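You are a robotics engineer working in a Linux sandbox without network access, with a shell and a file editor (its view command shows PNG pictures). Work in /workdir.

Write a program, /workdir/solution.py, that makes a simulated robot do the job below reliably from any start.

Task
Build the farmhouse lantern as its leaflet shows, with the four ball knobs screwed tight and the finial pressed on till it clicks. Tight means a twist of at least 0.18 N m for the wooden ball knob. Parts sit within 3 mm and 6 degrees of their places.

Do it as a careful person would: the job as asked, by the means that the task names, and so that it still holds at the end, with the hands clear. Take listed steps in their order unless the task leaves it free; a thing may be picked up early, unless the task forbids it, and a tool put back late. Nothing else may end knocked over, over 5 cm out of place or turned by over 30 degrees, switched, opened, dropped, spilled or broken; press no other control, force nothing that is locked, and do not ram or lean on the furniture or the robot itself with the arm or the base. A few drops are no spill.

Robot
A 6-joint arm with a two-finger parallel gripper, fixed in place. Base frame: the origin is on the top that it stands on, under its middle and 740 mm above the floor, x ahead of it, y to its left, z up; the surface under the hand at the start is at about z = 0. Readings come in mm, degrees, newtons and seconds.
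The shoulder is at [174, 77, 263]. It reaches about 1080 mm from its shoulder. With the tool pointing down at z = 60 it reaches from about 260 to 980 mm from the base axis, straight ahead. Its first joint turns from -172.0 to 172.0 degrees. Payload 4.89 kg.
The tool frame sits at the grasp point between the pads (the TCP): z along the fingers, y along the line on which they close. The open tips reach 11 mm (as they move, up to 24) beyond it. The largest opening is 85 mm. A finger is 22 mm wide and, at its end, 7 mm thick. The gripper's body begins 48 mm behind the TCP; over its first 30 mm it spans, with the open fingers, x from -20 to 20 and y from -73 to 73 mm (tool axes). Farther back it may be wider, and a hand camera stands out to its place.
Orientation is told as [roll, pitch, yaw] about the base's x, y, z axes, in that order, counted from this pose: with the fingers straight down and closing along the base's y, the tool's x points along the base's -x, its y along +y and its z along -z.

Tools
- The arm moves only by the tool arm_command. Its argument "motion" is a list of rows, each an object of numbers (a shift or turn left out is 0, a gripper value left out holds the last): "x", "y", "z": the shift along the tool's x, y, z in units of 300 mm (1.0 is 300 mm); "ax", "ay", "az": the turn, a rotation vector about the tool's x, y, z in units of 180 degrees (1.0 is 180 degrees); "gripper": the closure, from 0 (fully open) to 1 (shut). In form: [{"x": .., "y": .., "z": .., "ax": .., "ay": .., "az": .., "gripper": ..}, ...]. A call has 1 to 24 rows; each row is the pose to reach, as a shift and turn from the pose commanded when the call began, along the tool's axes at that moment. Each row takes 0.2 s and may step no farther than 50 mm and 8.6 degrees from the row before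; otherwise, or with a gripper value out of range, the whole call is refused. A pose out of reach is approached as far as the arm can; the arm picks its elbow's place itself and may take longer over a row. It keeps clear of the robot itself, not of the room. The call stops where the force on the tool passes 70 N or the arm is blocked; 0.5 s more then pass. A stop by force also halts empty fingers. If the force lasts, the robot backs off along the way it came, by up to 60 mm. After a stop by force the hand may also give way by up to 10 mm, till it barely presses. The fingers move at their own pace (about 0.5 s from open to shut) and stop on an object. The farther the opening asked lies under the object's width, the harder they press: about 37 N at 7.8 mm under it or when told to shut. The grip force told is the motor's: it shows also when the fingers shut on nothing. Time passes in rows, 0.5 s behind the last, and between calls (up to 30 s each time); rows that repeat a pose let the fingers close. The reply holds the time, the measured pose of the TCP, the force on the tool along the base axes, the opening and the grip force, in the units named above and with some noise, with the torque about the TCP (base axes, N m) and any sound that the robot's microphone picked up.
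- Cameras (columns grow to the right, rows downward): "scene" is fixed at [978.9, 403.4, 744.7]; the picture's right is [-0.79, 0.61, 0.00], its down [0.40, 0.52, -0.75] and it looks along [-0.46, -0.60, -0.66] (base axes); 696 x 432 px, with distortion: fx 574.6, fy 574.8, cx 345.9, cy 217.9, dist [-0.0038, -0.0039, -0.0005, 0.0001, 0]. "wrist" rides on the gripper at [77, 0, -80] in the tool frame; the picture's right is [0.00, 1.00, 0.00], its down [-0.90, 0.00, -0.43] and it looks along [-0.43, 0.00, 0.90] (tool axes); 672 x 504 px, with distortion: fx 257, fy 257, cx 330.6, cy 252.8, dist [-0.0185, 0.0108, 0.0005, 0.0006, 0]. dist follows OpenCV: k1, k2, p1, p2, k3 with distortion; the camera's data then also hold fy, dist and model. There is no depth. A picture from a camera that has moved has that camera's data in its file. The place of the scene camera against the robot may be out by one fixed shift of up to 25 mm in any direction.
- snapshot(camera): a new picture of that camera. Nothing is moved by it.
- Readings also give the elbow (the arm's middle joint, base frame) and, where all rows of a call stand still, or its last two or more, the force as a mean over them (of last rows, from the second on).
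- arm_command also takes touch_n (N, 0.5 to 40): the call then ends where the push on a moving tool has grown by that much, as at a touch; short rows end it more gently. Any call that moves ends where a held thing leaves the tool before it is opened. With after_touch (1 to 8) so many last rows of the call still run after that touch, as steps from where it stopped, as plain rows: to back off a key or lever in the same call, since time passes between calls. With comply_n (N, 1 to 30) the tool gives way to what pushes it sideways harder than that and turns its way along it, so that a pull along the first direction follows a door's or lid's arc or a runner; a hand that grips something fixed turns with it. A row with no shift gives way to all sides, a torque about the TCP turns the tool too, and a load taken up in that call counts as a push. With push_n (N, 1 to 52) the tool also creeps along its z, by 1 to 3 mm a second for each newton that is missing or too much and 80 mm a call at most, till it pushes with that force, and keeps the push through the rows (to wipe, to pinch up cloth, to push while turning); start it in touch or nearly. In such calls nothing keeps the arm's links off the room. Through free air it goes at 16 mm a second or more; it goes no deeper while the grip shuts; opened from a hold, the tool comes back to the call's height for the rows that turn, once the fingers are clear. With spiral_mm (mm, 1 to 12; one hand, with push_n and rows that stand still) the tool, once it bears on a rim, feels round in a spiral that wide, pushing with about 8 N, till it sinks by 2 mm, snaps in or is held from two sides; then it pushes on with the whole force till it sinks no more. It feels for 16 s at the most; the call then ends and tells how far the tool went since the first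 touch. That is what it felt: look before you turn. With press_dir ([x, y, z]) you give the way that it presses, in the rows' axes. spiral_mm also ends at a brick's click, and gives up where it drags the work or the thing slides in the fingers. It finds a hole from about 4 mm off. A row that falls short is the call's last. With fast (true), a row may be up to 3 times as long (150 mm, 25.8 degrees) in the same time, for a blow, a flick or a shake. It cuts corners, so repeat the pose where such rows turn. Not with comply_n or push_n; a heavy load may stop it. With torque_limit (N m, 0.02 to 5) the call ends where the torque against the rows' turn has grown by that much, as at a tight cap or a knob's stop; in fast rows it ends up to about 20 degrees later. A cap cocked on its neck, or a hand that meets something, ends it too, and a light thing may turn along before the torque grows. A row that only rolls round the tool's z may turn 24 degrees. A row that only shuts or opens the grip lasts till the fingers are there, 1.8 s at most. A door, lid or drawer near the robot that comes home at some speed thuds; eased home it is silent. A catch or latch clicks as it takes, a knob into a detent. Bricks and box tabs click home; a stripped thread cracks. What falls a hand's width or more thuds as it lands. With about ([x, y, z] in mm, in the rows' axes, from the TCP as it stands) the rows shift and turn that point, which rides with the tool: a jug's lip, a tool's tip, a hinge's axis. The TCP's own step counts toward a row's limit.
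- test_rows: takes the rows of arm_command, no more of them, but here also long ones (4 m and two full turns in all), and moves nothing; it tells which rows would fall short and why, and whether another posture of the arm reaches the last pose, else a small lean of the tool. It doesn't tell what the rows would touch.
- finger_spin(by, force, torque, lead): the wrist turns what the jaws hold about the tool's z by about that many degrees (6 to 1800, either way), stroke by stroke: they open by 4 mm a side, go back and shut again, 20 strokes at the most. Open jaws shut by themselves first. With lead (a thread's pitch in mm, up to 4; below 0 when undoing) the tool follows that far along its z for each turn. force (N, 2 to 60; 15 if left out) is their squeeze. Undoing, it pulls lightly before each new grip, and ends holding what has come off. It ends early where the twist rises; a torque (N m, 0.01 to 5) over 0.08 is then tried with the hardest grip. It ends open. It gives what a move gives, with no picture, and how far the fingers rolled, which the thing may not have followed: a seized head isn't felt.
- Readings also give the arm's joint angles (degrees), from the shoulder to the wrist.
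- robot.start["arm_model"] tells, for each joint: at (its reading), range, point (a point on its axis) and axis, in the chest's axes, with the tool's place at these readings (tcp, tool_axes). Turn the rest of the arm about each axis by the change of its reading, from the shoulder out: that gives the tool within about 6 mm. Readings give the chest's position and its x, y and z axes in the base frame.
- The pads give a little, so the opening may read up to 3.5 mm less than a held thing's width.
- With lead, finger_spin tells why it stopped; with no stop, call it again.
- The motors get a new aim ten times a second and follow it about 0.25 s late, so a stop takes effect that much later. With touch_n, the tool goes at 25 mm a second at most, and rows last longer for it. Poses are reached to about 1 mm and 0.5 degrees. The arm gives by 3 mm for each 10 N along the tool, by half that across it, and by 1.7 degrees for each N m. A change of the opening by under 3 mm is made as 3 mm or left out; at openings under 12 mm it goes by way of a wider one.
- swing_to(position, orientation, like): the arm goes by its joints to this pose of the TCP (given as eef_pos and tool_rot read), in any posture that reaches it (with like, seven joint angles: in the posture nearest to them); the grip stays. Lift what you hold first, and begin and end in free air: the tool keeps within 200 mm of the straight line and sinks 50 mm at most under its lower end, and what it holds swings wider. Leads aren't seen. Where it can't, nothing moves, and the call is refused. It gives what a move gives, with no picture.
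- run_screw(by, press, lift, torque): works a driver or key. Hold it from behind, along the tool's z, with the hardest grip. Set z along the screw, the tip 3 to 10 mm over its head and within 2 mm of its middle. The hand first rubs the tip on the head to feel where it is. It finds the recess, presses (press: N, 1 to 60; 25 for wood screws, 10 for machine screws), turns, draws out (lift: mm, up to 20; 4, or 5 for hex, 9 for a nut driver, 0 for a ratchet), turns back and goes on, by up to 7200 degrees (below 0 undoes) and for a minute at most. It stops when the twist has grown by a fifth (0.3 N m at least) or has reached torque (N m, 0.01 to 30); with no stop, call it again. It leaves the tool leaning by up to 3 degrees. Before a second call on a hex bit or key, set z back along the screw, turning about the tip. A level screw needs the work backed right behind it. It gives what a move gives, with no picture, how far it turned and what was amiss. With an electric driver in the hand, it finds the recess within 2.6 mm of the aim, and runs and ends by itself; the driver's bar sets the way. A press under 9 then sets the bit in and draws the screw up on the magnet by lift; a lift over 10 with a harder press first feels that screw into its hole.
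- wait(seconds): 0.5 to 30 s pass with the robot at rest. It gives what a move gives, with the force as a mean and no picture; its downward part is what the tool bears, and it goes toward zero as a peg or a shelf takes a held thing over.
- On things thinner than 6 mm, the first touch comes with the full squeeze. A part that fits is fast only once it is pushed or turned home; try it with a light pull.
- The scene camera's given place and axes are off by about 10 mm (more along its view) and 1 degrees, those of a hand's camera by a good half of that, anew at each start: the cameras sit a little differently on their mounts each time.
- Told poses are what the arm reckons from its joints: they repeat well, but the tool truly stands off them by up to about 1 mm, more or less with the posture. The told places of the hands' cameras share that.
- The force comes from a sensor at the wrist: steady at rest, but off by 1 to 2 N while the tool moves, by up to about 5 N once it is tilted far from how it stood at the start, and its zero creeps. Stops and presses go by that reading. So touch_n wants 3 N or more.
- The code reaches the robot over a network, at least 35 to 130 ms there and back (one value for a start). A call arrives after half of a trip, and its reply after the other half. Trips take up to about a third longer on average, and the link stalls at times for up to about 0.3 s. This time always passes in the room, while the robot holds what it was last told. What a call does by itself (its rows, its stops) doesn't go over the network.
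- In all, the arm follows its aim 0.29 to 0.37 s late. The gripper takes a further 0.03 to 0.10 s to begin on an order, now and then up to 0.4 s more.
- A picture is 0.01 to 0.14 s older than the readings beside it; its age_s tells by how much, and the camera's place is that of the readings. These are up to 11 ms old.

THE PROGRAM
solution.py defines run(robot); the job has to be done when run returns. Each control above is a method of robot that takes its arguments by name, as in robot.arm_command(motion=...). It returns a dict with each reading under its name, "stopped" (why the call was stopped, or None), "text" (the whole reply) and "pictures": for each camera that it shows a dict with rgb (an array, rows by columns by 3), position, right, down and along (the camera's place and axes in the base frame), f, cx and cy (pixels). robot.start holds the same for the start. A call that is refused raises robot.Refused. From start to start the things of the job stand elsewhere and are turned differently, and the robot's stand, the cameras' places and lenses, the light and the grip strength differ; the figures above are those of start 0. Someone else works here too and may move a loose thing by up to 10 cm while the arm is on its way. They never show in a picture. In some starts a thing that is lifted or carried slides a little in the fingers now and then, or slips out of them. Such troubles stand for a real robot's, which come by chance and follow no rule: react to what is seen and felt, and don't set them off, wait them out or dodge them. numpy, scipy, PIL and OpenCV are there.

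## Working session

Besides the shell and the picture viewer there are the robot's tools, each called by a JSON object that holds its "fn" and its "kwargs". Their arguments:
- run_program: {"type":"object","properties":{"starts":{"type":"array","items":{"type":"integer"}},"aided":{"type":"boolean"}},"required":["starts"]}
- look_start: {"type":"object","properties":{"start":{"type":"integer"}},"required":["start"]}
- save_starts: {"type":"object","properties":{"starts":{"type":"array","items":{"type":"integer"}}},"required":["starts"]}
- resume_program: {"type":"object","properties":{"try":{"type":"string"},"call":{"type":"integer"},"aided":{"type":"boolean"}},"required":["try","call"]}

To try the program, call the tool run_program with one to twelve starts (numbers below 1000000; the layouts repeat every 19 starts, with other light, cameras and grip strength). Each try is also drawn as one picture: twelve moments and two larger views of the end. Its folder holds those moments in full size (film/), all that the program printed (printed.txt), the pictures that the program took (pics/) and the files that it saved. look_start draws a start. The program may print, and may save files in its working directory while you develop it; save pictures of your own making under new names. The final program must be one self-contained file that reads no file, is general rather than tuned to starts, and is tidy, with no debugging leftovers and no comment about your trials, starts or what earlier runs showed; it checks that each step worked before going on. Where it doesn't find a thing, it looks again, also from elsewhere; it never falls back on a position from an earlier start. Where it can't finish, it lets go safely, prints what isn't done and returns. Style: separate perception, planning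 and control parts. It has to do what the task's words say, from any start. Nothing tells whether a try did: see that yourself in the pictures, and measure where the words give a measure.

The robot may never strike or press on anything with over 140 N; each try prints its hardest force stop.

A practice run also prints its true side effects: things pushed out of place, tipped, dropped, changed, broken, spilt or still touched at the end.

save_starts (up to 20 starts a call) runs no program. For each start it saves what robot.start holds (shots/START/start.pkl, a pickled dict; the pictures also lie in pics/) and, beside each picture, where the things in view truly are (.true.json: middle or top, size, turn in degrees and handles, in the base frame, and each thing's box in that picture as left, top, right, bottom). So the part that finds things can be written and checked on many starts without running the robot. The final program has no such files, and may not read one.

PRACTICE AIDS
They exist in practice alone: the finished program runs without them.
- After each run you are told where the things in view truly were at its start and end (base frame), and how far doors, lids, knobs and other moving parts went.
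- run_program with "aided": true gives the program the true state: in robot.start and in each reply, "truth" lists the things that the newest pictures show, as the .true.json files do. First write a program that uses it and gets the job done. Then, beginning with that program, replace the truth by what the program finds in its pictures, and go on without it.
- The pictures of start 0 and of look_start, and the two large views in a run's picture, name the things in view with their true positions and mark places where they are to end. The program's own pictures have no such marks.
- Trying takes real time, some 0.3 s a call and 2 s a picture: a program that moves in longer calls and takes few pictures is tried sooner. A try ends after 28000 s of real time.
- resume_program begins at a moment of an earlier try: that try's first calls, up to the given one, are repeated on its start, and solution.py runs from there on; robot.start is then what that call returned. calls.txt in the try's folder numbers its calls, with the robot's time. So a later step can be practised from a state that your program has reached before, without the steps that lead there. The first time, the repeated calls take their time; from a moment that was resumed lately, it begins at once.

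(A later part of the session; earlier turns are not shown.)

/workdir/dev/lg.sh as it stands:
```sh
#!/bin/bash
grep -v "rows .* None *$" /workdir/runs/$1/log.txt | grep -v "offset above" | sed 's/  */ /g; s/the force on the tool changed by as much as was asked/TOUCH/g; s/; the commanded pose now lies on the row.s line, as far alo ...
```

{"fn": "run_program", "kwargs": {"starts": [1,5,6,12]}}

```text
start 1: the program ran to its end; ended at 517 s after 356 calls; force stops 0; side effects: none; picture: runs/016_start1/film.png
truly, at the start (base frame, mm): slate lantern base middle [429.0, -255.0, 98.0], turned -180.0 degrees; candle cup middle [557.0, -430.0, 20.0], turned -153.0 degrees; flameless candle middle [388.0, -440.0, 51.0], turned 45.0 degrees; lantern rail middle [244.0, -170.0, 16.0], turned -178.0 degrees; lantern rail middle [762.0, -121.0, 15.0], turned 81.0 degrees; lantern rail middle [268.0, -212.0, 16.0], turned -3.0 degrees; lantern rail middle [611.0, -166.0, 16.0], turned 160.0 degrees; white spindle middle [277.0, -455.0, 49.0], turned -44.0 degrees; white spindle middle [691.0, -413.0, 49.0], turned -123.0 degrees; white spindle middle [185.0, -452.0, 49.0], turned 64.0 degrees; white spindle middle [468.0, -360.0, 49.0], turned 29.0 degrees; lantern rail middle [244.0, -284.0, 16.0], turned -180.0 degrees; lantern rail middle [614.0, -283.0, 16.0], turned 176.0 degrees; lantern rail middle [244.0, -341.0, 16.0], turned 179.0 degrees; lantern rail middle [614.0, -340.0, 16.0], turned 175.0 degrees; lantern roof middle [63.0, -365.0, 37.0], turned 53.0 degrees
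truly, at the end (base frame, mm): slate lantern base middle [429.0, -255.0, 98.0], turned -180.0 degrees; candle cup middle [429.0, -255.0, 42.0], turned -152.0 degrees; flameless candle middle [430.0, -254.0, 85.0], turned 45.0 degrees; lantern rail middle [244.0, -170.0, 16.0], turned -178.0 degrees; lantern rail middle [429.0, -205.0, 108.0], turned 0.0 degrees; lantern rail middle [429.0, -204.0, 122.0], turned 0.0 degrees; lantern rail middle [429.0, -204.0, 80.0], turned 180.0 degrees; white spindle middle [277.0, -455.0, 49.0], turned -44.0 degrees; white spindle middle [691.0, -413.0, 49.0], turned -123.0 degrees; white spindle middle [185.0, -452.0, 49.0], turned 64.0 degrees; white spindle middle [468.0, -360.0, 49.0], turned 29.0 degrees; lantern rail middle [429.0, -204.0, 38.0], turned 180.0 degrees; lantern rail middle [429.0, -205.0, 94.0], turned -180.0 degrees; lantern rail middle [429.0, -204.0, 52.0], turned -180.0 degrees; lantern rail middle [429.0, -205.0, 66.0], turned 180.0 degrees; lantern roof middle [63.0, -365.0, 37.0], turned 53.0 degrees
Stopped because the rail is not on its seat. Not done: rail, rail, rail, rail, spindle, spindle, spindle, spindle, rail, rail, rail, rail, roof, knob, knob, knob, knob, finial.

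start 5: the program ran to its end; ended at 1743 s after 1432 calls; force stops 0; side effects: none; picture: runs/016_start5/film.png
truly, at the start (base frame, mm): slate lantern base middle [429.0, -255.0, 98.0], turned -180.0 degrees; candle cup middle [685.0, -431.0, 20.0], turned -88.0 degrees; flameless candle middle [406.0, -425.0, 51.0], turned 149.0 degrees; lantern rail middle [261.0, -116.0, 13.0], turned 18.0 degrees; lantern rail middle [592.0, -51.0, 7.0], turned -85.0 degrees; lantern rail middle [244.0, -227.0, 16.0], turned -179.0 degrees; lantern rail middle [711.0, -48.0, 7.0], turned 36.0 degrees; white spindle middle [290.0, -401.0, 49.0], turned 5.0 degrees; white spindle middle [527.0, -401.0, 49.0], turned 164.0 degrees; white spindle middle [225.0, -330.0, 49.0], turned -55.0 degrees; white spindle middle [588.0, -459.0, 49.0], turned 86.0 degrees; lantern rail middle [244.0, -284.0, 16.0], turned -180.0 degrees; lantern rail middle [614.0, -283.0, 16.0], turned 176.0 degrees; lantern rail middle [169.0, -388.0, 16.0], turned -87.0 degrees; lantern rail middle [614.0, -340.0, 16.0], turned 175.0 degrees; lantern roof middle [-13.0, -360.0, 36.0], turned 113.0 degrees
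truly, at the end (base frame, mm): slate lantern base middle [421.0, -262.0, 98.0], turned 174.0 degrees; candle cup middle [421.0, -262.0, 42.0], turned -95.0 degrees; flameless candle middle [422.0, -262.0, 85.0], turned 98.0 degrees; lantern rail middle [261.0, -116.0, 13.0], turned 18.0 degrees; lantern rail middle [470.0, -268.0, 52.0], turned -97.0 degrees; lantern rail middle [244.0, -227.0, 16.0], turned -179.0 degrees; lantern rail middle [371.0, -257.0, 52.0], turned 83.0 degrees; white spindle middle [476.0, -218.0, 99.0], turned -2.0 degrees; white spindle middle [366.0, -305.0, 99.0], turned -111.0 degrees; white spindle middle [377.0, -206.0, 99.0], turned -55.0 degrees; white spindle middle [413.0, -176.0, 43.0], turned 14.0 degrees; lantern rail middle [244.0, -284.0, 16.0], turned -180.0 degrees; lantern rail middle [427.0, -213.0, 38.0], turned 173.0 degrees; lantern rail middle [169.0, -388.0, 16.0], turned -87.0 degrees; lantern rail middle [416.0, -311.0, 38.0], turned 173.0 degrees; lantern roof middle [-13.0, -360.0, 36.0], turned 113.0 degrees
Stopped because no spindle was found. Not done: spindle, rail, rail, rail, rail, roof, knob, knob, knob, knob, finial.

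start 6: the program ran to its end; ended at 1436 s after 1116 calls; force stops 0; side effects: none; picture: runs/016_start6/film.png
truly, at the start (base frame, mm): slate lantern base middle [494.0, -127.0, 96.0], turned -9.0 degrees; candle cup middle [524.0, -409.0, 20.0], turned -180.0 degrees; flameless candle middle [439.0, -452.0, 51.0], turned 83.0 degrees; lantern rail middle [356.0, -133.0, 16.0], turned -84.0 degrees; lantern rail middle [664.0, -169.0, 16.0], turned 178.0 degrees; lantern rail middle [294.0, -227.0, 16.0], turned -179.0 degrees; lantern rail middle [684.0, -70.0, 7.0], turned -4.0 degrees; white spindle middle [438.0, -372.0, 49.0], turned 178.0 degrees; white spindle middle [740.0, -436.0, 49.0], turned 57.0 degrees; white spindle middle [261.0, -464.0, 49.0], turned -71.0 degrees; white spindle middle [607.0, -407.0, 49.0], turned 89.0 degrees; lantern rail middle [294.0, -284.0, 16.0], turned -180.0 degrees; lantern rail middle [622.0, -262.0, 16.0], turned -168.0 degrees; lantern rail middle [308.0, -372.0, 16.0], turned -88.0 degrees; lantern rail middle [664.0, -340.0, 16.0], turned 175.0 degrees; lantern roof middle [109.0, -385.0, 37.0], turned 87.0 degrees
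truly, at the end (base frame, mm): slate lantern base middle [494.0, -127.0, 96.0], turned -9.0 degrees; candle cup middle [494.0, -129.0, 40.0], turned -146.0 degrees; flameless candle middle [495.0, -128.0, 83.0], turned 89.0 degrees; lantern rail middle [356.0, -133.0, 16.0], turned -84.0 degrees; lantern rail middle [664.0, -169.0, 16.0], turned 178.0 degrees; lantern rail middle [294.0, -227.0, 16.0], turned -179.0 degrees; lantern rail middle [684.0, -70.0, 7.0], turned -4.0 degrees; white spindle middle [438.0, -372.0, 49.0], turned 178.0 degrees; white spindle middle [740.0, -436.0, 49.0], turned 57.0 degrees; white spindle middle [261.0, -464.0, 49.0], turned -71.0 degrees; white spindle middle [607.0, -407.0, 49.0], turned 89.0 degrees; lantern rail middle [294.0, -284.0, 16.0], turned -180.0 degrees; lantern rail middle [622.0, -262.0, 16.0], turned -168.0 degrees; lantern rail middle [308.0, -372.0, 16.0], turned -88.0 degrees; lantern rail middle [664.0, -340.0, 16.0], turned 175.0 degrees; lantern roof middle [109.0, -385.0, 37.0], turned 87.0 degrees
Stopped because no candle was found. Not done: candle, rail, rail, rail, rail, spindle, spindle, spindle, spindle, rail, rail, rail, rail, roof, knob, knob, knob, knob, finial.

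start 12: the program ran to its end; ended at 785 s after 553 calls; force stops 0; side effects: none; picture: runs/016_start12/film.png
truly, at the start (base frame, mm): slate lantern base middle [423.0, -101.0, 95.0], turned 121.0 degrees; candle cup middle [474.0, -410.0, 20.0], turned -180.0 degrees; flameless candle middle [353.0, -431.0, 51.0], turned 106.0 degrees; lantern rail middle [244.0, -170.0, 16.0], turned -178.0 degrees; lantern rail middle [614.0, -170.0, 16.0], turned 178.0 degrees; lantern rail middle [244.0, -227.0, 16.0], turned -179.0 degrees; lantern rail middle [763.0, -199.0, 16.0], turned 170.0 degrees; white spindle middle [266.0, -392.0, 49.0], turned -143.0 degrees; white spindle middle [373.0, -364.0, 49.0], turned 96.0 degrees; white spindle middle [241.0, -466.0, 49.0], turned 179.0 degrees; white spindle middle [672.0, -437.0, 49.0], turned 109.0 degrees; lantern rail middle [244.0, -284.0, 16.0], turned -180.0 degrees; lantern rail middle [614.0, -284.0, 16.0], turned 176.0 degrees; lantern rail middle [244.0, -341.0, 16.0], turned 179.0 degrees; lantern rail middle [614.0, -341.0, 16.0], turned 175.0 degrees; lantern roof middle [47.0, -345.0, 37.0], turned -140.0 degrees
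truly, at the end (base frame, mm): slate lantern base middle [423.0, -100.0, 95.0], turned 121.0 degrees; candle cup middle [424.0, -104.0, 39.0], turned -171.0 degrees; flameless candle middle [423.0, -101.0, 82.0], turned 76.0 degrees; lantern rail middle [244.0, -170.0, 16.0], turned -178.0 degrees; lantern rail middle [399.0, -62.0, 32.0], turned -150.0 degrees; lantern rail middle [652.0, -272.0, 16.0], turned 120.0 degrees; lantern rail middle [466.0, -71.0, 142.0], turned 121.0 degrees; white spindle middle [441.0, -31.0, 91.0], turned -140.0 degrees; white spindle middle [355.0, -83.0, 94.0], turned 97.0 degrees; white spindle middle [491.0, -117.0, 98.0], turned -180.0 degrees; white spindle middle [406.0, -168.0, 101.0], turned 108.0 degrees; lantern rail middle [449.0, -148.0, 39.0], turned -150.0 degrees; lantern rail middle [381.0, -128.0, 50.0], turned 121.0 degrees; lantern rail middle [380.0, -122.0, 144.0], turned 121.0 degrees; lantern rail middle [466.0, -78.0, 48.0], turned 121.0 degrees; lantern roof middle [47.0, -345.0, 37.0], turned -140.0 degrees
Stopped because the lantern is no longer where it was. Not done: rail, rail, rail, roof, knob, knob, knob, knob, finial.
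```

```bash
cd /workdir && sed -i "s/grep -v \"offset above\"/grep -v \"rows .*touch_n.*TOUCHX\"/" dev/lg.sh; for s in 1 5 6 12; do echo "#### $s"; dev/lg.sh 016_start$s 170 | grep -E "=====|TROUBLE|placed|left|END" | cut -c1-110 | awk '/TROUBLE/{n++} n<3' | sed 's/ \[.*clock.*//' | tr '\n' ';' | cut -c1-3000; echo; done
```

```text
#### 1
[29] ===== 0 cup;[49] left -0.5 rise 7.0 short 0 [-0.3 -0.41 -0.5 ];[52] placed 0.62 [ 0.41 -0.79 -0.1 ] 0.43;[52] ===== 1 candle;[72] left 1.89 rise 9.5 short 0 [ 0.61 -0.47 1.89];[75] placed 0.62 [ 0.65 -0.08 0.24] 0.27;[75] ===== 2 rail;[88] TROUBLE the fingers met something on the way to the rail;[109] left 155.14 rise 156.0 short 84.0 [ -0.36 0.43 155.14];[114] left 156.18 rise 156.0 short 84.0 [ 0.15 -0.51 156.18];[119] left 156.03 rise 156.0 short 84.0 [ 1.14 -0.06 156.03];[124] left 136.24 rise 156.0 short 84.0 [ -1.48 0.07 136.24];[127] placed 0.13 [ 0.7 1.81 -0.74] 1.93;[136] placed 0.20 [ 1.51 2.8 14. ] 4.09;[136] TROUBLE the rail is not on its seat;[157] left 82.31 rise 156.0 short 84.0 [ 0. -0.03 82.31];[160] placed 0.85 [-0.33 0.91 12.51] 1.49;[169] placed 0.75 [ 0.07 1.68 14.1 ] 1.85;

#### 5
[29] ===== 0 cup;[49] left -0.63 rise 7.0 short 0 [ 0.08 -0.31 -0.63];[52] placed 0.58 [ 0.55 -0.68 -0.31] 0.66;[52] ===== 1 candle;[72] left 2.03 rise 9.5 short 0 [-0.35 0.05 2.03];[75] placed 0.56 [ 0.26 -0.29 0.25] 0.35;[75] ===== 2 rail;[94] left 82.44 rise 156.0 short 84.0 [ 0.16 -0.07 82.44];[97] placed 0.80 [ 0.75 -0.26 0.25] 0.28;[97] ===== 3 rail;[116] left 81.93 rise 156.0 short 84.0 [ 0.36 0.22 81.93];[119] placed 0.80 [ 0.41 -0.04 0.88] 1.1;[119] ===== 4 rail;[138] left 67.37 rise 142.0 short 69.0 [ 0.23 0.18 67.37];[141] placed 0.82 [ 0.49 -0.75 0.32] 0.67;[141] ===== 5 rail;[160] left 67.39 rise 142.0 short 69.0 [ 0.14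 -0.73 67.39];[163] placed 0.81 [ 0.16 -0.96 0.65] 0.71;[163] ===== 6 spindle;[183] left 0.29 rise 128.0 short 0 [-0.39 0.28 0.29];[186] placed 0.65 [-0.42 -0.21 0.98] 0.17;[186] ===== 7 spindle;[206] left 22.55 rise 128.0 short 0 [ 0.81 0.38 22.55];[209] placed 0.65 [0.18 0.1 1.56] 0.24;[209] ===== 8 spindle;[228] left 108.56 rise 128.0 short 0 [ -0.32 0.29 108.56];[231] placed 0.35 [-0.23 -1.87 -1.09] 3.23;[240] placed 0.24 [ 0.37 -3.14 2.59] 0.59;[240] TROUBLE the spindle is not on its seat;[261] left 124.15 rise 128.0 short 0 [ 1.98 -0.38 124.15];[264] TROUBLE the lantern is no longer where it was;[337] left 126.68 rise 128.0 short 0 [ 1.58 0.77 126.63];[342] left 123.87 rise 128.0 short 0 [ 2. 0.9 123.39];[347] left 115.35 rise 128.0 short 0 [ -0.8 -0.76 111.4 ];[350] placed 0.58 [0.17 0.04 0.32] 1.07;[350] ===== 9 spindle;

#### 6
[29] ===== 0 cup;[49] left 7.3 rise 7.0 short 0 [-0.31 -0.37 7.3 ];[54] left 6.42 rise 7.0 short 0 [-0.25 0.52 6.42];[59] left 6.95 rise 7.0 short 0 [-1.11 -0.35 6.95];[64] left 7.4 rise 7.0 short 0 [ 0.64 -1.16 7.4 ];[69] left 7.91 rise 7.0 short 0 [0.92 1.32 7.91];[74] left 7.69 rise 7.0 short 0 [-0.27 -1.41 7.69];[79] left 7.61 rise 7.0 short 0 [-3.81 0.33 7.61];[84] left 7.36 rise 7.0 short 0 [ 2.98 -0.37 7.36];[85] TROUBLE the cup does not go on;[111] left 7.1 rise 7.0 short 0 [-0.22 0.32 7.09];[116] left 6.24 rise 7.0 short 0 [-0.7 0.25 6.24];[121] left -0.03 rise 7.0 short 0 [-0.72 -0.09 -0.02];[124] placed 0.75 [ 0.28 -0.47 -1.19] 0.3;[124] ===== 1 candle;[144] left -1.05 rise 9.5 short 0 [-0.32 -0.16 1.37];[147] placed 0.58 [-0.22 -0.26 -3.62] 0.67;[156] placed 0.63 [-0.44 -0.51 -3.62] 0.77;[156] TROUBLE the candle is not on its seat;

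#### 12
[29] ===== 0 cup;[49] left 6.55 rise 7.0 short 0 [ 0.74 -0.35 6.55];[54] left -0.65 rise 7.0 short 0 [ 0.54 0.73 -0.65];[57] placed 0.74 [ 0.48 0.56 -0.7 ] 0.58;[57] ===== 1 candle;[77] left 2.5 rise 9.5 short 0 [0.12 0.08 2.5 ];[80] placed 0.64 [-0.36 0.56 0.19] 0.29;[80] ===== 2 rail;[99] left 81.72 rise 156.0 short 84.0 [ 0.17 -0.44 81.72];[102] placed 0.80 [ 1.2 -0.05 0.87] 0.38;[102] ===== 3 rail;[121] left 82.18 rise 156.0 short 84.0 [ 0.15 -0.67 82.18];[124] placed 0.86 [ 0.52 -0.34 -0.21] 0.34;[124] ===== 4 rail;[143] left 66.89 rise 142.0 short 69.0 [ 0.35 0.06 66.89];[146] placed 0.86 [ 0.59 -0.82 -0.03] 1.0;[146] ===== 5 rail;[165] left 67.41 rise 142.0 short 69.0 [ 0.09 0.04 67.41];[168] placed 0.86 [-0.01 0.68 0.38] 0.84;[168] ===== 6 spindle;[188] left 0.75 rise 128.0 short 0 [0.64 0.02 0.75];[191] placed 0.78 [ 0.55 -0.22 1.75] 0.09;[191] ===== 7 spindle;[211] left 0.74 rise 128.0 short 0 [ 0.21 -0.09 0.75];[214] placed 0.79 [-0.1 0.5 1.2] 0.12;[214] ===== 8 spindle;[233] left 108.81 rise 128.0 short 0 [ 0.2 -0.42 108.81];[236] placed 0.70 [ 0.61 -1.35 2.59] 0.06;[236] ===== 9 spindle;[256] left 0.54 rise 128.0 short 0 [0.76 0.08 0.52];[259] placed 0.73 [0.59 0.04 0.79] 0.16;[259] ===== 10 rail;[278] left 1.42 rise 48.0 short 0.0 [ 0.04 -0.22 1.34];[281] placed 0.78 [-0.37 0.23 0.78] 0.47;[281] ===== 11 rail;[300] left 29.44 rise 48.0 short 0.0 [ 0.03 -0.77 28.76];[303] placed 0.29 [0.09 0.95 3.96] 0.57;[312] placed 0.33 [2.33 0.04 8.42] 4.5;[312] TROUBLE the rail is not on its seat;[331] left 39.62 rise 48.0 short 0.0 [-12.39 0.35 30.62];[334] TROUBLE the lantern is no longer where it was;
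```

```bash
cd /workdir && show(){ awk -v a=$2 -v b=$3 -F'[][]' '$2>=a && $2<=b' runs/$1/log.txt | sed 's/  */ /g; s/the force on the tool changed by as much as was asked/TOUCH/g; s/; the commanded pose now lies on the row.s line, as far along as the tool got//' | cut -c1-${4:-200}; }; declare -f show > dev/show.sh; echo 'show "$@"' >> dev/show.sh; chmod +x dev/show.sh; show 016_start1 81 88; show 016_start1 101 125; echo; show 016_start5 203 207; show 016_start5 225 229;  echo; show 016_start12 230 233; show 016_start12 297 301
```

```text
[81] examine rail [ 614.7 -283.4 16.4] tilt 1.5 hd 176.1 sc 0.87 -> rail [ 614.3 -283.4 16.6] tilt 0.3 hd 176.0 sc 0.83 2
[81] plan rail [ 614.3 -283.4 16.6] tilt 0.3 hd 176.0 sc 0.83 merit 14 lean 0 None
[83] rows 22 42 {} [ 652.4 -289.7 127. ] err [-0. 0.29 0.06 0.07 -0.07 -0.14] F [-0.2, 0.1, -1.4] op 42.5 None 
[84] rows 22 None {} [ 613.5 -283. 106.9] err [-0.36 0.3 -0.23 -0.22 0.11 0.06] F [0.3, -0.1, -0.1] op 42.5 None 
[85] rows 2 None {} [ 613.5 -283.1 107.1] err [-0.36 0.2 -0.03 -0.23 0.01 0.06] F [0.6, 0.1, -0.2] op 42.5 None 
[86] pregrasp rail [ 614.3 -283.4 16.6] tilt 0.3 hd 176.0 sc 0.83 -> rail [ 614.1 -283.6 16.6] tilt 0.2 hd 176.1 sc 0.85
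[87] rows 3 None {} [ 613.8 -283.2 72.1] err [-0.1 0.28 -0.03 -0.25 -0.07 0.02] F [0.6, -0.3, -0.2] op 42.5 None 
[88] rows 5 None {'touch_n': 5} [ 613.9 -283.4 44.2] err [-0.13 0.13 7.07 -0.25 -0.07 0.02] F [0.0, -0.5, -0.6] op 42.5 stopped in row 5: TOUCH 
[88] TROUBLE the fingers met something on the way to the rail
[101] rows 5 None {'touch_n': 5} [ 244.4 -284.5 36.7] err [ 0.12 0.19 0.06 -0.08 0.05 -0.13] F [0.4, -0.3, -0.4] op 42.0 None 
[102] rows 2 0 {} [ 244.4 -284.5 36.8] err [ 0.09 0.14 0.14 -0.04 0.03 -0.06] F [0.1, -0.5, 0.2] op 24.0 None 
[103] rows 4 None {} [ 244.5 -284.7 61.6] err [ 0.19 -0.06 -0.06 -0.04 0.03 -0.06] F [0.6, -0.1, -0.8] op 24.0 None 
[105] rows 13 None {} [ 428.9 -231.7 237.1] err [ 0.02 0.19 0.48 0.24 -0.11 -0.08] F [-0.5, -0.4, -0.9] op 24.0 None 
[106] rows 3 None {} [ 428.9 -231.8 237.1] err [ 0.02 0.09 0.48 0.24 -0.11 -0.08] F [-0.1, -0.6, -1.2] op 24.0 None 
[107] sight held 0.84 [-0.24 0.27 27.21] [-0.14 0.27 -0.45] [-0.06 0.18 -0.03] base 0.70 [ 1.32 -1.58 0.01] [ 0.07 0.04 -0.17] guide 0.48 [ 0.76 -1.05 -0. ]
[108] rows 4 None {} [ 430.4 -205.2 219.1] err [-0.21 0.11 -0.06 -0.19 0.06 0.11] F [0.1, 0.1, -0.7] op 24.0 None 
[109] rows 17 None {'touch_n': 5} [ 430.3 -204.8 213.3] err [-0.52 0.62 73.13 -0.19 0.06 0.11] F [-0.4, 0.2, -1.7] op 24.0 stopped in row 3: TOUCH 
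[109] left 155.14 rise 156.0 short 84.0 [ -0.36 0.43 155.14]
[110] rows 3 None {} [ 431. -205.7 224.4] err [ 0.4 -0.4 0.24 0.21 -0.24 0.11] F [0.3, -0.6, -1.1] op 24.0 None 
[111] rows 4 None {} [ 430.4 -234.1 237. ] err [-0.19 -0.79 0.83 -0.09 0.06 0.11] F [0.1, 0.2, -0.6] op 24.0 None 
[112] sight held 0.84 [-0.21 0.3 27.15] [ 0.02 0.03 -0.06] [-0.08 0.06 -0.02] base 0.69 [ 0.13 -0.25 -0.01] [ 0.03 0.03 -0.05] guide 0.55 [ 1.03 -1.23 0. ]
[113] rows 4 None {} [ 430.9 -205.9 219.4] err [ 0.09 -0.32 0.28 -0.19 -0.03 0.18] F [0.5, 0.2, -0.5] op 24.0 None 
[114] rows 17 None {'touch_n': 5} [ 431. -206. 214.3] err [ 0.03 -0.35 74.18 -0.19 0.07 0.18] F [0.5, 0.0, 0.2] op 24.0 stopped in row 3: TOUCH 
[114] left 156.18 rise 156.0 short 84.0 [ 0.15 -0.51 156.18]
[115] rows 3 None {} [ 430.7 -205.6 224.4] err [-0.1 -0.02 0.28 0.41 -0.03 -0.42] F [0.1, 0.4, -1.2] op 24.0 None 
[116] rows 4 None {} [ 430.3 -233.8 235.8] err [-0.48 -0.18 -0.27 0.11 -0.03 -0.02] F [0.2, 0.5, -0.7] op 24.0 None 
[117] sight held 0.84 [-0.21 0.37 26.97] [ 0. 0.08 -0.17] [-0.01 -0.05 -0.01] base 0.67 [-0.03 0.12 0. ] [ 0.02 -0.02 -0.04] guide 0.57 [ 0.86 -1.23 0. ]
[118] rows 4 None {} [ 431.7 -205.3 218.8] err [-0.38 0.1 -0.17 0.08 0.04 0.03] F [0.1, 0.1, -0.8] op 24.0 None 
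[119] rows 17 None {'touch_n': 5} [ 432. -205.5 214. ] err [-0.27 -0.06 74.03 0.08 0.14 0.03] F [0.6, -0.1, 0.0] op 24.0 stopped in row 3: TOUCH 
[119] left 156.03 rise 156.0 short 84.0 [ 1.14 -0.06 156.03]
[120] rows 3 None {} [ 431.6 -205.2 223.5] err [-0.47 0.2 -0.47 0.08 0.14 0.03] F [0.3, 0.2, -0.6] op 24.0 None 
[121] rows 4 None {} [ 430.6 -233.2 235.8] err [-0.1 0.24 -0.11 -0.32 -0.26 0.03] F [0.3, 0.5, -1.2] op 24.0 None 
[122] sight held 0.81 [-0.26 0.39 26.87] [-0.04 0.02 -0.11] [0.01 0.02 0.01] base 0.72 [-0.16 0.19 -0.03] [0.03 0.02 0. ] guide 0.59 [ 0.82 -0.92 0. ]
[123] rows 4 None {} [ 429.2 -205.7 218.9] err [-0.19 -0.5 0.03 0.16 -0.01 0.01] F [0.3, 0.3, -0.4] op 24.0 None 
[124] rows 17 None {'touch_n': 5} [ 429.3 -205.2 194.1] err [-0.25 -0.01 54.23 0.16 0.09 0.01] F [-0.5, 0.5, -0.4] op 24.0 stopped in row 7: TOUCH 
[124] left 136.24 rise 156.0 short 84.0 [ -1.48 0.07 136.24]
[125] rows 2 34.0 {} [ 429.3 -205.2 194.1] err [0. 0. 0. 0. 0. 0.] F [0.0, 0.7, -0.1] op 34.1 None 

[203] sight held 0.71 [ 0.16 0.16 87.47] [-0.1 0.16 0.09] [ 0.04 0.09 -0. ] base 0.70 [-0.29 -0.3 -0.08] [ 0.03 -0.09 -0.2 ] guide 0.46 [-0.71 -0.05 -0. ]
[204] rows 4 None {} [ 378.9 -204.3 279.1] err [ 0.61 0.24 0.35 -0.33 0.07 -0.13] F [-0.3, -1.2, -0.2] op 23.9 None 
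[205] rows 22 None {'touch_n': 5} [ 378.6 -204.7 172.5] err [-0.04 0.27 -0.19 0.17 -0.14 0.29] F [-0.5, -0.4, -0.4] op 23.9 None 
[206] rows 7 None {'touch_n': 5} [ 379.1 -204.9 168.3] err [ 0.41 0.2 24.55 0.18 -0.21 0.17] F [0.0, 0.0, -1.2] op 23.9 stopped in row 3: TOUCH 
[206] left 22.55 rise 128.0 short 0 [ 0.81 0.38 22.55]
[207] rows 2 33.9 {} [ 379.2 -204.9 168.4] err [ 0.1 0. 0.1 -0.37 0.25 -0. ] F [-0.1, -0.1, -0.8] op 34.8 None 
[225] rows 3 None {} [ 377.4 -303.8 318.9] err [-0.66 0.42 -0.12 -0.28 -0.13 -0.03] F [0.4, -0.5, -0.7] op 23.9 None 
[226] sight held 0.69 [ 0.02 -0.22 87.47] [ 0.06 -0.22 0.13] [ 0.33 0.3 -0. ] base 0.77 [-0.07 -0.09 0.01] [-0.09 -0. 0.12] guide 0.59 [-0.2 -0.25 -0. ]
[227] rows 4 None {} [ 377.7 -304.4 279.7] err [-0.31 0.48 0.46 -0.01 0.09 -0.14] F [-0.1, -0.8, -0.2] op 23.9 None 
[228] rows 22 None {'touch_n': 5} [ 377.9 -304.7 254.8] err [-0.41 0.75 81.61 -0.01 0.08 -0.13] F [-0.1, -1.1, 0.7] op 23.9 stopped in row 7: TOUCH 
[228] left 108.56 rise 128.0 short 0 [ -0.32 0.29 108.56]
[229] rows 2 33.9 {} [ 377.9 -304.7 254.8] err [0. 0. 0. 0. 0. 0.] F [0.0, -0.5, 0.2] op 34.8 None 

[230] rows 3 None {} [ 402.9 -153.3 319.6] err [ 0.07 0.15 -0.76 -0.23 -0.17 -0.04] F [-0.6, 0.0, -0.3] op 23.5 None 
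[231] sight held 0.68 [-0.1 0.17 88.73] [-0.01 0.17 1.29] [ 0.01 -0.57 0. ] base 0.85 [-0.46 0.93 -0.03] [0.01 0.02 0.06] guide 0.65 [-0.51 0.47 -0. ]
[232] rows 4 None {} [ 403.4 -156.2 280.7] err [ 0.16 0.06 -1.08 0.04 -0.01 -0.09] F [-0.3, 0.3, -0.4] op 23.5 None 
[233] rows 22 None {'touch_n': 5} [ 404. -158.5 257.7] err [-0.61 5.86 85.66 0.12 0.04 -0.08] F [-0.2, 0.1, -0.2] op 23.5 stopped in row 7: TOUCH 
[233] left 108.81 rise 128.0 short 0 [ 0.2 -0.42 108.81]
[297] rows 3 None {} [488. -51. 231.4] err [ 0.05 -0.28 0.56 -0.08 0.02 -0.1 ] F [0.0, 0.1, -0.3] op 24.1 None 
[298] sight held 0.89 [-0.02 0.13 26.97] [ 0.14 0.13 -0.79] [ 0.02 0.35 -0.24] base 0.61 [ 2.62 -1.75 -1.51] [ 0.03 -0.01 -0.15] guide 0.54 [ 0.2 -1.26 0. ]
[299] rows 4 None {} [464.7 -67.4 212.4] err [-0.03 -0.54 0.49 0.18 0.24 -0.23] F [-0.1, 0.6, -0.2] op 24.1 None 
[300] rows 12 None {'touch_n': 5} [465.5 -69.7 190.7] err [ 0.22 1.8 32.15 0.27 0.29 -0.23] F [-0.7, 0.9, 0.7] op 24.1 stopped in row 7: TOUCH 
[300] left 29.44 rise 48.0 short 0.0 [ 0.03 -0.77 28.76]
[301] rows 2 34.1 {} [465.5 -69.7 190.7] err [0. 0. 0. 0. 0. 0.] F [-0.4, 0.0, 0.4] op 35.1 None 
```

```bash
cd /workdir && cat > dev/pics.py <<'E'
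import sys,cv2,numpy as np,glob
# pics.py cols x0 y0 x1 y1 scale run:call ...
n=int(sys.argv[1]);x0,y0,x1,y1=map(int,sys.argv[2:6]);s=float(sys.argv[6]);ims=[]
for a in sys.argv[7:]:
    r,k=a.split(':');f=glob.glob('/workdir/runs/%s/sk%s.jpg'%(r,k if '_' in k else '%03d'%int(k)))[0];im=cv2.imread(f)
    if im.shape[:2]==(1008,1344): im=im[y0:y1,x0:x1]
    im=cv2.resize(im,None,fx=s,fy=s,interpolation=cv2.INTER_AREA if s<1 else cv2.INTER_CUBIC);cv2.putText(im,a,(5,18),0,.6,(0,0,255),2);ims.append(im)
h=max(i.shape[0] for i in ims);w=max(i.shape[1] for i in ims)
ims=[np.pad(i,((0,h-i.shape[0]),(0,w-i.shape[1]),(0,0))) for i in ims];ims+=[ims[0]*0]*(-len(ims)%n)
cv2.imwrite('/workdir/v/a.png',np.vstack([np.hstack(ims[k:k+n]) for k in range(0,len(ims),n)]))
E
python dev/pics.py 2 320 230 1020 680 1 016_start1:112 016_start6:47 016_start12:298 016_start5:226; dev/lg.sh 016_start6 | grep -E "sight" | head -12 | cut -c1-200;  dev/lg.sh 016_start1 | grep -E "^\[(89|9[0-9]|13[0-9]|14[0-9])\]" | cut -c1-160
```

```text
[45] sight held 0.64 [-0.01 0.42 26.23] [ 0.46 0.42 -0.14] [ 0.16 0.4 -0. ] base 0.78 [ 0.03 0.4 -0.03] [-0.01 -0.06 -0.03] guide 0.77 [ 0.41 0.56 -0. ]
[47] sight held 0.62 [ 0.04 0.42 26.2 ] [ 0.04 -0.01 -0.03] [ 0.06 0.07 -0. ] base 0.69 [ 0.25 0.19 -0.06] [0.02 0.04 0.03] guide 0.70 [0.7 1.04 0. ]
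[52] sight held 0.61 [ 0.08 0.41 26.18] [ 0.05 -0.01 -0.02] [ 0.07 0.14 -0. ] base 0.70 [ 0.3 -0.09 -0.08] [0.05 0.01 0.04] guide 0.63 [0.82 0.86 0. ]
[57] sight held 0.61 [ 0.11 0.41 26.18] [0.03 0. 0.01] [ 0.06 0.11 -0. ] base 0.70 [-0.06 -0.16 -0.19] [-0.02 0.03 -0.04] guide 0.67 [0.79 1.02 0. ]
[62] sight held 0.62 [ 0.09 0.42 26.14] [-0.02 0.01 -0.05] [-0. -0.02 0. ] base 0.68 [0.13 0.49 0.16] [-0.04 -0.02 -0.04] guide 0.55 [0.92 1.11 0. ]
[67] sight held 0.58 [ 0.38 0.47 25.87] [ 0.29 0.05 -0.27] [-0.15 1.35 0.01] base 0.68 [-0.09 -0.15 -0.01] [ 0.04 -0.01 0.06] guide 0.65 [0.99 1.02 0. ]
[72] sight held 0.61 [ 0.56 0.46 25.65] [ 0.18 -0.01 -0.22] [-0. 0.59 0. ] base 0.62 [0.3 0.04 0.05] [-0.05 -0.02 -0.04] guide 0.64 [0.96 1.12 0. ]
[77] sight held 0.61 [ 0.67 0.44 25.53] [ 0.1 -0.02 -0.12] [ 0.05 0.32 -0. ] base 0.71 [-0. 0.24 0.04] [-0. 0.03 -0. ] guide 0.62 [0.94 1.32 0. ]
[82] sight held 0.59 [ 0.52 0.44 25.43] [-0.15 0. -0.1 ] [ 0.06 -0.59 -0. ] base 0.72 [-0.08 -0.11 0.06] [-0. -0.02 0. ] guide 0.66 [0.93 1.3 0. ]
[107] sight held 0.54 [ 0.82 0.33 25.74] [ 0.19 0.33 -0.23] [-0.14 0.29 0. ] base 0.74 [-0.75 -0.29 -0.08] [-0.01 0.01 -0.01] guide 0.80 [0.18 0.66 0. ]
[109] sight held 0.58 [ 0.63 0.48 25.93] [-0.19 0.15 0.19] [-0.17 -0.2 0. ] base 0.70 [ 0.06 0.48 -0.05] [-0.01 -0.03 -0.02] guide 0.65 [0.51 1.34 0. ]
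[114] sight held 0.57 [ 0.67 0.52 25.92] [ 0.04 0.04 -0.01] [-0.05 0.14 0. ] base 0.67 [ 0.42 -0.05 0.04] [ 0.01 -0. 0. ] guide 0.62 [0.79 1.33 0. ]
[96] examine rail [ 244.5 -283.9 15.9] tilt 0.0 hd 0.1 sc 0.87 -> rail [ 244.2 -284. 16.1] tilt 2.4 hd 0.1 sc 0.85 2
[96] plan rail [ 244.2 -284. 16.1] tilt 2.4 hd 0.1 sc 0.85 merit 14 lean 2 None
[99] pregrasp rail [ 244.2 -284. 16.1] tilt 2.4 hd 0.1 sc 0.85 -> rail [ 244.3 -283.8 16.2] tilt 2.4 hd 0.1 sc 0.86
[136] placed 0.20 [ 1.51 2.8 14. ] 4.09
[136] TROUBLE the rail is not on its seat
[138] look about [ 430.42 -255.52 0. ] []
[144] examine rail [ 244.6 -340.9 16. ] tilt 0.3 hd -0.9 sc 0.85 -> rail [ 244.6 -341.1 16.1] tilt 1.0 hd -0.9 sc 0.88 2
[144] plan rail [ 244.6 -341.1 16.1] tilt 1.0 hd -0.9 sc 0.88 merit 14 lean 1 None
[147] pregrasp rail [ 244.6 -341.1 16.1] tilt 1.0 hd -0.9 sc 0.88 -> rail [ 244.4 -341.4 16.3] tilt 1.0 hd -0.9 sc 0.85
```

View /workdir/v/a.png

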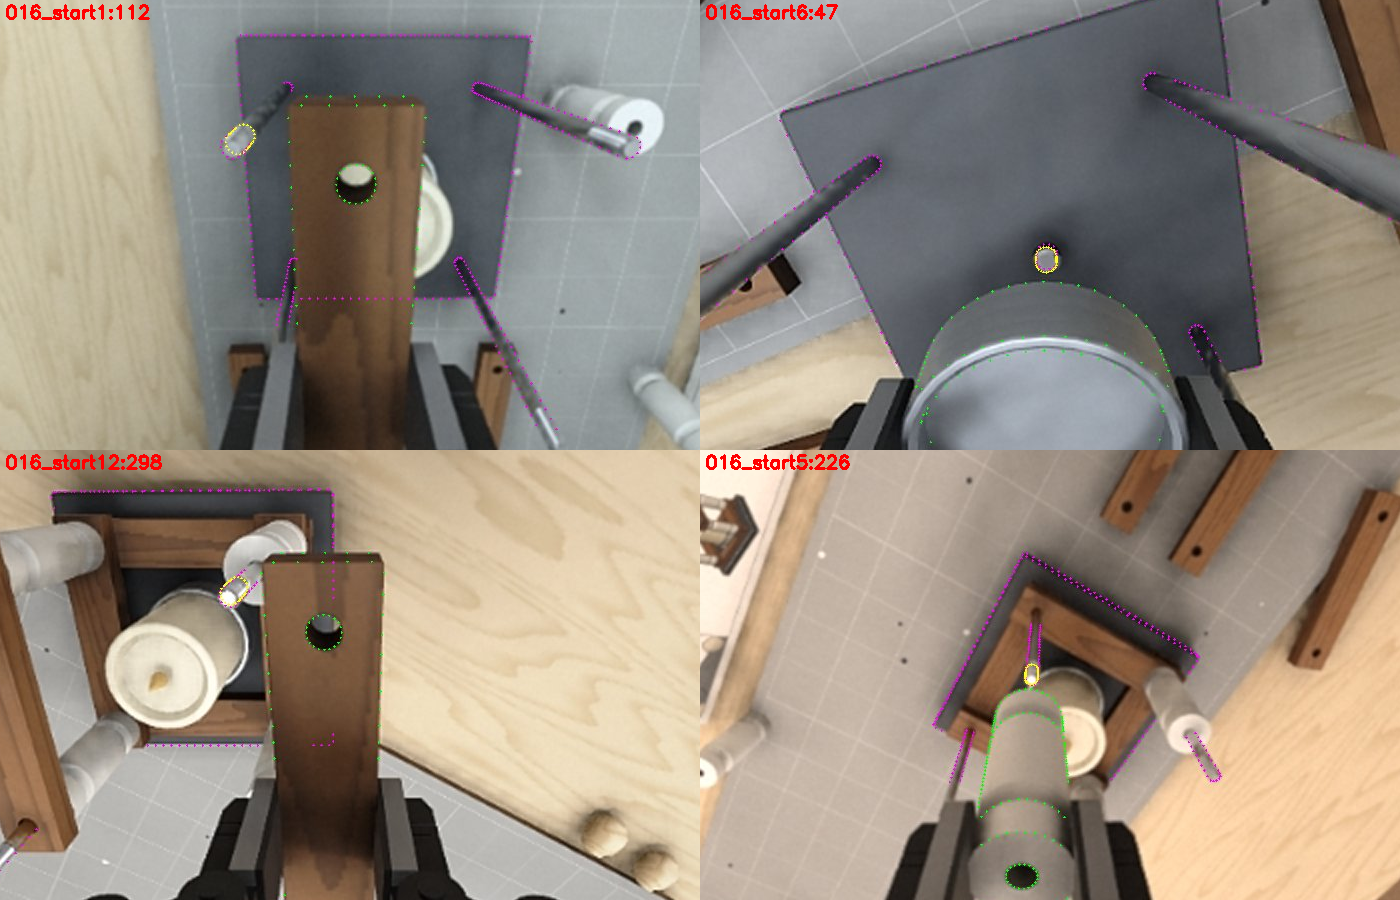

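```bash
cd /workdir && dev/lg.sh 016_start1 | grep -E "examine" | cut -c1-150; for s in 6 12; do grep -E "^base" runs/016_start$s/log.txt; done;  dev/lg.sh 016_start12 | grep -E "sight" | sed 's/.*base/base/' | cut -c1-120; dev/show.sh 016_start5 229 242 150 | grep -v "None *$"; dev/lg.sh 016_start6 | grep -E "^\[1(3|4)" | cut -c1-200; python dev/pics.py 3 250 150 1100 800 0.55 016_start5:231 016_start5:240 016_start1:127 016_start1:136 016_start6:147 016_start12:303
```

```text
[35] examine cup [ 558.2 -430.1 20.3] tilt 0.0 hd -0.0 sc 0.71 -> cup [ 557.8 -430.2 20.1] tilt 0.0 hd -0.0 sc 0.66 2
[58] examine candle [ 389.2 -439.6 51.5] tilt 0.0 hd 0.0 sc 0.65 -> candle [ 388.3 -439.5 51.8] tilt 0.0 hd -0.0 sc 0.59 2
[81] examine rail [ 614.7 -283.4 16.4] tilt 1.5 hd 176.1 sc 0.87 -> rail [ 614.3 -283.4 16.6] tilt 0.3 hd 176.0 sc 0.83 2
[96] examine rail [ 244.5 -283.9 15.9] tilt 0.0 hd 0.1 sc 0.87 -> rail [ 244.2 -284. 16.1] tilt 2.4 hd 0.1 sc 0.85 2
[144] examine rail [ 244.6 -340.9 16. ] tilt 0.3 hd -0.9 sc 0.85 -> rail [ 244.6 -341.1 16.1] tilt 1.0 hd -0.9 sc 0.88 2
[177] examine rail [ 614.8 -340.3 16.7] tilt 1.6 hd 175.1 sc 0.84 -> rail [ 614.8 -340.6 16.1] tilt 0.3 hd 175.1 sc 0.87 2
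[210] examine rail [ 611.6 -166.2 16.3] tilt 0.2 hd 160.1 sc 0.83 -> rail [ 611.3 -166.5 15.9] tilt 0.3 hd 160.1 sc 0.87 2
[244] examine rail [ 614.1 -283.6 16.6] tilt 0.2 hd 176.1 sc 0.83 -> rail [ 612.3 -286.4 18.4] tilt 2.0 hd 179.2 sc 0.00 2
[256] examine spindle [ 691.8 -412.9 50.3] tilt 0.0 hd -0.0 sc 0.75 -> spindle [ 691.8 -412.8 49.8] tilt 0.0 hd 0.0 sc 0.64 3
[256] examine spindle [ 468.8 -359.6 49.9] tilt 0.0 hd 0.0 sc 0.74 -> spindle [ 468.7 -359.1 61.2] tilt 0.0 hd 0.0 sc 0.51 3
[256] examine knob [ 704.9 -228.3 23.1] tilt 0.0 hd -0.0 sc 0.61 -> knob [ 704.6 -227.7 24.1] tilt 0.0 hd -0.0 sc 0.62 4
[262] examine rail [ 683.1 -296.1 16.4] tilt 0.5 hd 176.5 sc 0.85 -> rail [ 682.9 -296.1 16.5] tilt 0.6 hd 176.4 sc 0.85 2
[295] examine rail [ 762.4 -120.5 15.9] tilt 7.2 hd 81.2 sc 0.84 -> rail [ 762.4 -120. 15.6] tilt 7.2 hd 81.3 sc 0.85 2
[328] examine rail [ 268.3 -211.9 15.6] tilt 0.9 hd 177.6 sc 0.84 -> rail [ 268.5 -211.7 16.5] tilt 0.6 hd 177.4 sc 0.85 2
base [ 494.  -127.    95.3] tilt 2.7 hd 81.2 sc 0.81
base [ 423.2 -101.    94.2] tilt 4.4 hd 30.7 sc 0.80
base 0.78 [0.01 0.42 0.03] [-0.02 0.01 -0.06] guide 0.80 [-0.04 0.62 0. ]
base 0.67 [-0.09 -1.04 0.52] [-0. -0.06 -0.08] guide 0.57 [ 0.09 -0.46 0. ]
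base 0.70 [ 0.03 -0.34 0.27] [ 0.04 -0.02 0.04] guide 0.56 [ 0.19 -0.81 -0. ]
base 0.81 [ 0.92 0.33 -0.01] [-0.02 0.09 -0.06] guide 0.80 [ 0.69 -0.13 0. ]
base 0.79 [ 0.07 0.35 -0.03] [0.05 0.03 0.06] guide 0.76 [ 0.47 -0.14 -0. ]
base 0.74 [-1.01 -0.18 0.05] [ 0.05 0.03 -0.04] guide 0.69 [-0.23 -0.04 0. ]
base 0.76 [-0.47 0.31 -0.02] [-0.05 -0.02 0.02] guide 0.57 [-0.71 0.27 -0. ]
base 0.81 [ 0.59 -0.39 0.02] [ 0.08 -0.04 -0.07] guide 0.57 [-0.14 -0.07 -0. ]
base 0.68 [ 0.27 0.46 -0.07] [ 0.1 -0.02 0.14] guide 0.61 [ 0.03 0.23 -0. ]
base 0.76 [-0.5 0.04 -0.09] [-0.08 -0.06 -0.12] guide 0.67 [-0.27 0.89 -0. ]
base 0.76 [ 0.38 -0.71 -0.08] [-0.02 0.05 -0.09] guide 0.68 [-0.07 0.12 -0. ]
base 0.85 [-0.46 0.93 -0.03] [0.01 0.02 0.06] guide 0.65 [-0.51 0.47 -0. ]
base 0.82 [-0.33 -0.33 -0.06] [ 0.04 -0.09 0.08] guide 0.72 [-0.39 0.59 -0. ]
base 0.76 [ 0.48 0.05 -0.11] [0.06 0.05 0.02] guide 0.53 [-0.02 0.4 -0. ]
base 0.61 [ 2.62 -1.75 -1.51] [ 0.03 -0.01 -0.15] guide 0.54 [ 0.2 -1.26 0. ]
base 0.45 [ 11.08 -11.27 -12.83] [-0. -0.03 -2.44] guide 0.41 [ 0.92 -0.63 -0. ]
base 0.14 [ 2002.3 -17670.48 -861.79] [-0.01 -0.03 -1.34] guide 0.00 [0. 0. 0.]
base 0.06 [ 2403.6 -17620.33 -859.58] [-0.02 -0.01 -0.03] guide 0.00 [0. 0. 0.]
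base 0.09 [ 2207.61 -17648.49 -869.2 ] [ 0.02 -0.03 -0.66] guide 0.00 [0. 0. 0.]
base 0.09 [ 2223.42 -17645.58 -871.9 ] [ 0.02 -0. -0.61] guide 0.00 [0. 0. 0.]
base 0.06 [ 2340.16 -17629.06 -863.33] [-0.01 0.01 -0.24] guide 0.00 [0. 0. 0.]
base 0.07 [ 2163.46 -17652.96 -867.51] [ 0.01 -0.04 -0.8 ] guide 0.00 [0. 0. 0.]
base 0.08 [ 2172.5 -17652.35 -869.77] [ 0.02 -0.03 -0.77] guide 0.00 [0. 0. 0.]
[231] placed 0.35 [-0.23 -1.87 -1.09] 3.23
[240] placed 0.24 [ 0.37 -3.14 2.59] 0.59
[240] TROUBLE the spindle is not on its seat
[242] look about [ 428.66 -255.3 0. ] []
[130] examine candle [ 439.5 -451.4 50.6] tilt 0.0 hd 0.0 sc 0.65 -> candle [ 439.1 -451.5 51.2] tilt 0.0 hd 0.0 sc 0.59 2
[130] plan candle [ 439.1 -451.5 51.2] tilt 0.0 hd 0.0 sc 0.59 merit 14 lean 0 None
[133] pregrasp candle [ 439.1 -451.5 51.2] tilt 0.0 hd 0.0 sc 0.59 -> candle [ 438.9 -451.6 51. ] tilt 0.4 hd 0.0 sc 0.53
[140] sight held 0.46 [ 0.25 0.48 63.67] [ 0.15 0.48 -1.72] [-0.24 -0.73 -0. ] base 0.77 [ 0.86 -0.14 0.57] [-0.09 0.03 -0.04] guide 0.81 [0.38 0.97 0. ]
[142] sight held 0.58 [ 0.24 0.56 63.6 ] [-0. 0.08 -0.07] [-0.03 -0.05 -0. ] base 0.76 [-0.68 -1.15 5.33] [ 0.03 -0.06 0.02] guide 0.74 [ 0.27 1.22 -0. ]
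[144] rows 5 None {'touch_n': 5} [ 494.5 -124.9 106.1] err [0.16 0.36 1.05 0.02 0.03 0.1 ] F [-0.2, 0.3, 1.3] op 49.8 stopped in row 5: TOUCH 
[144] left -1.05 rise 9.5 short 0 [-0.32 -0.16 1.37]
[147] placed 0.58 [-0.22 -0.26 -3.62] 0.67
```

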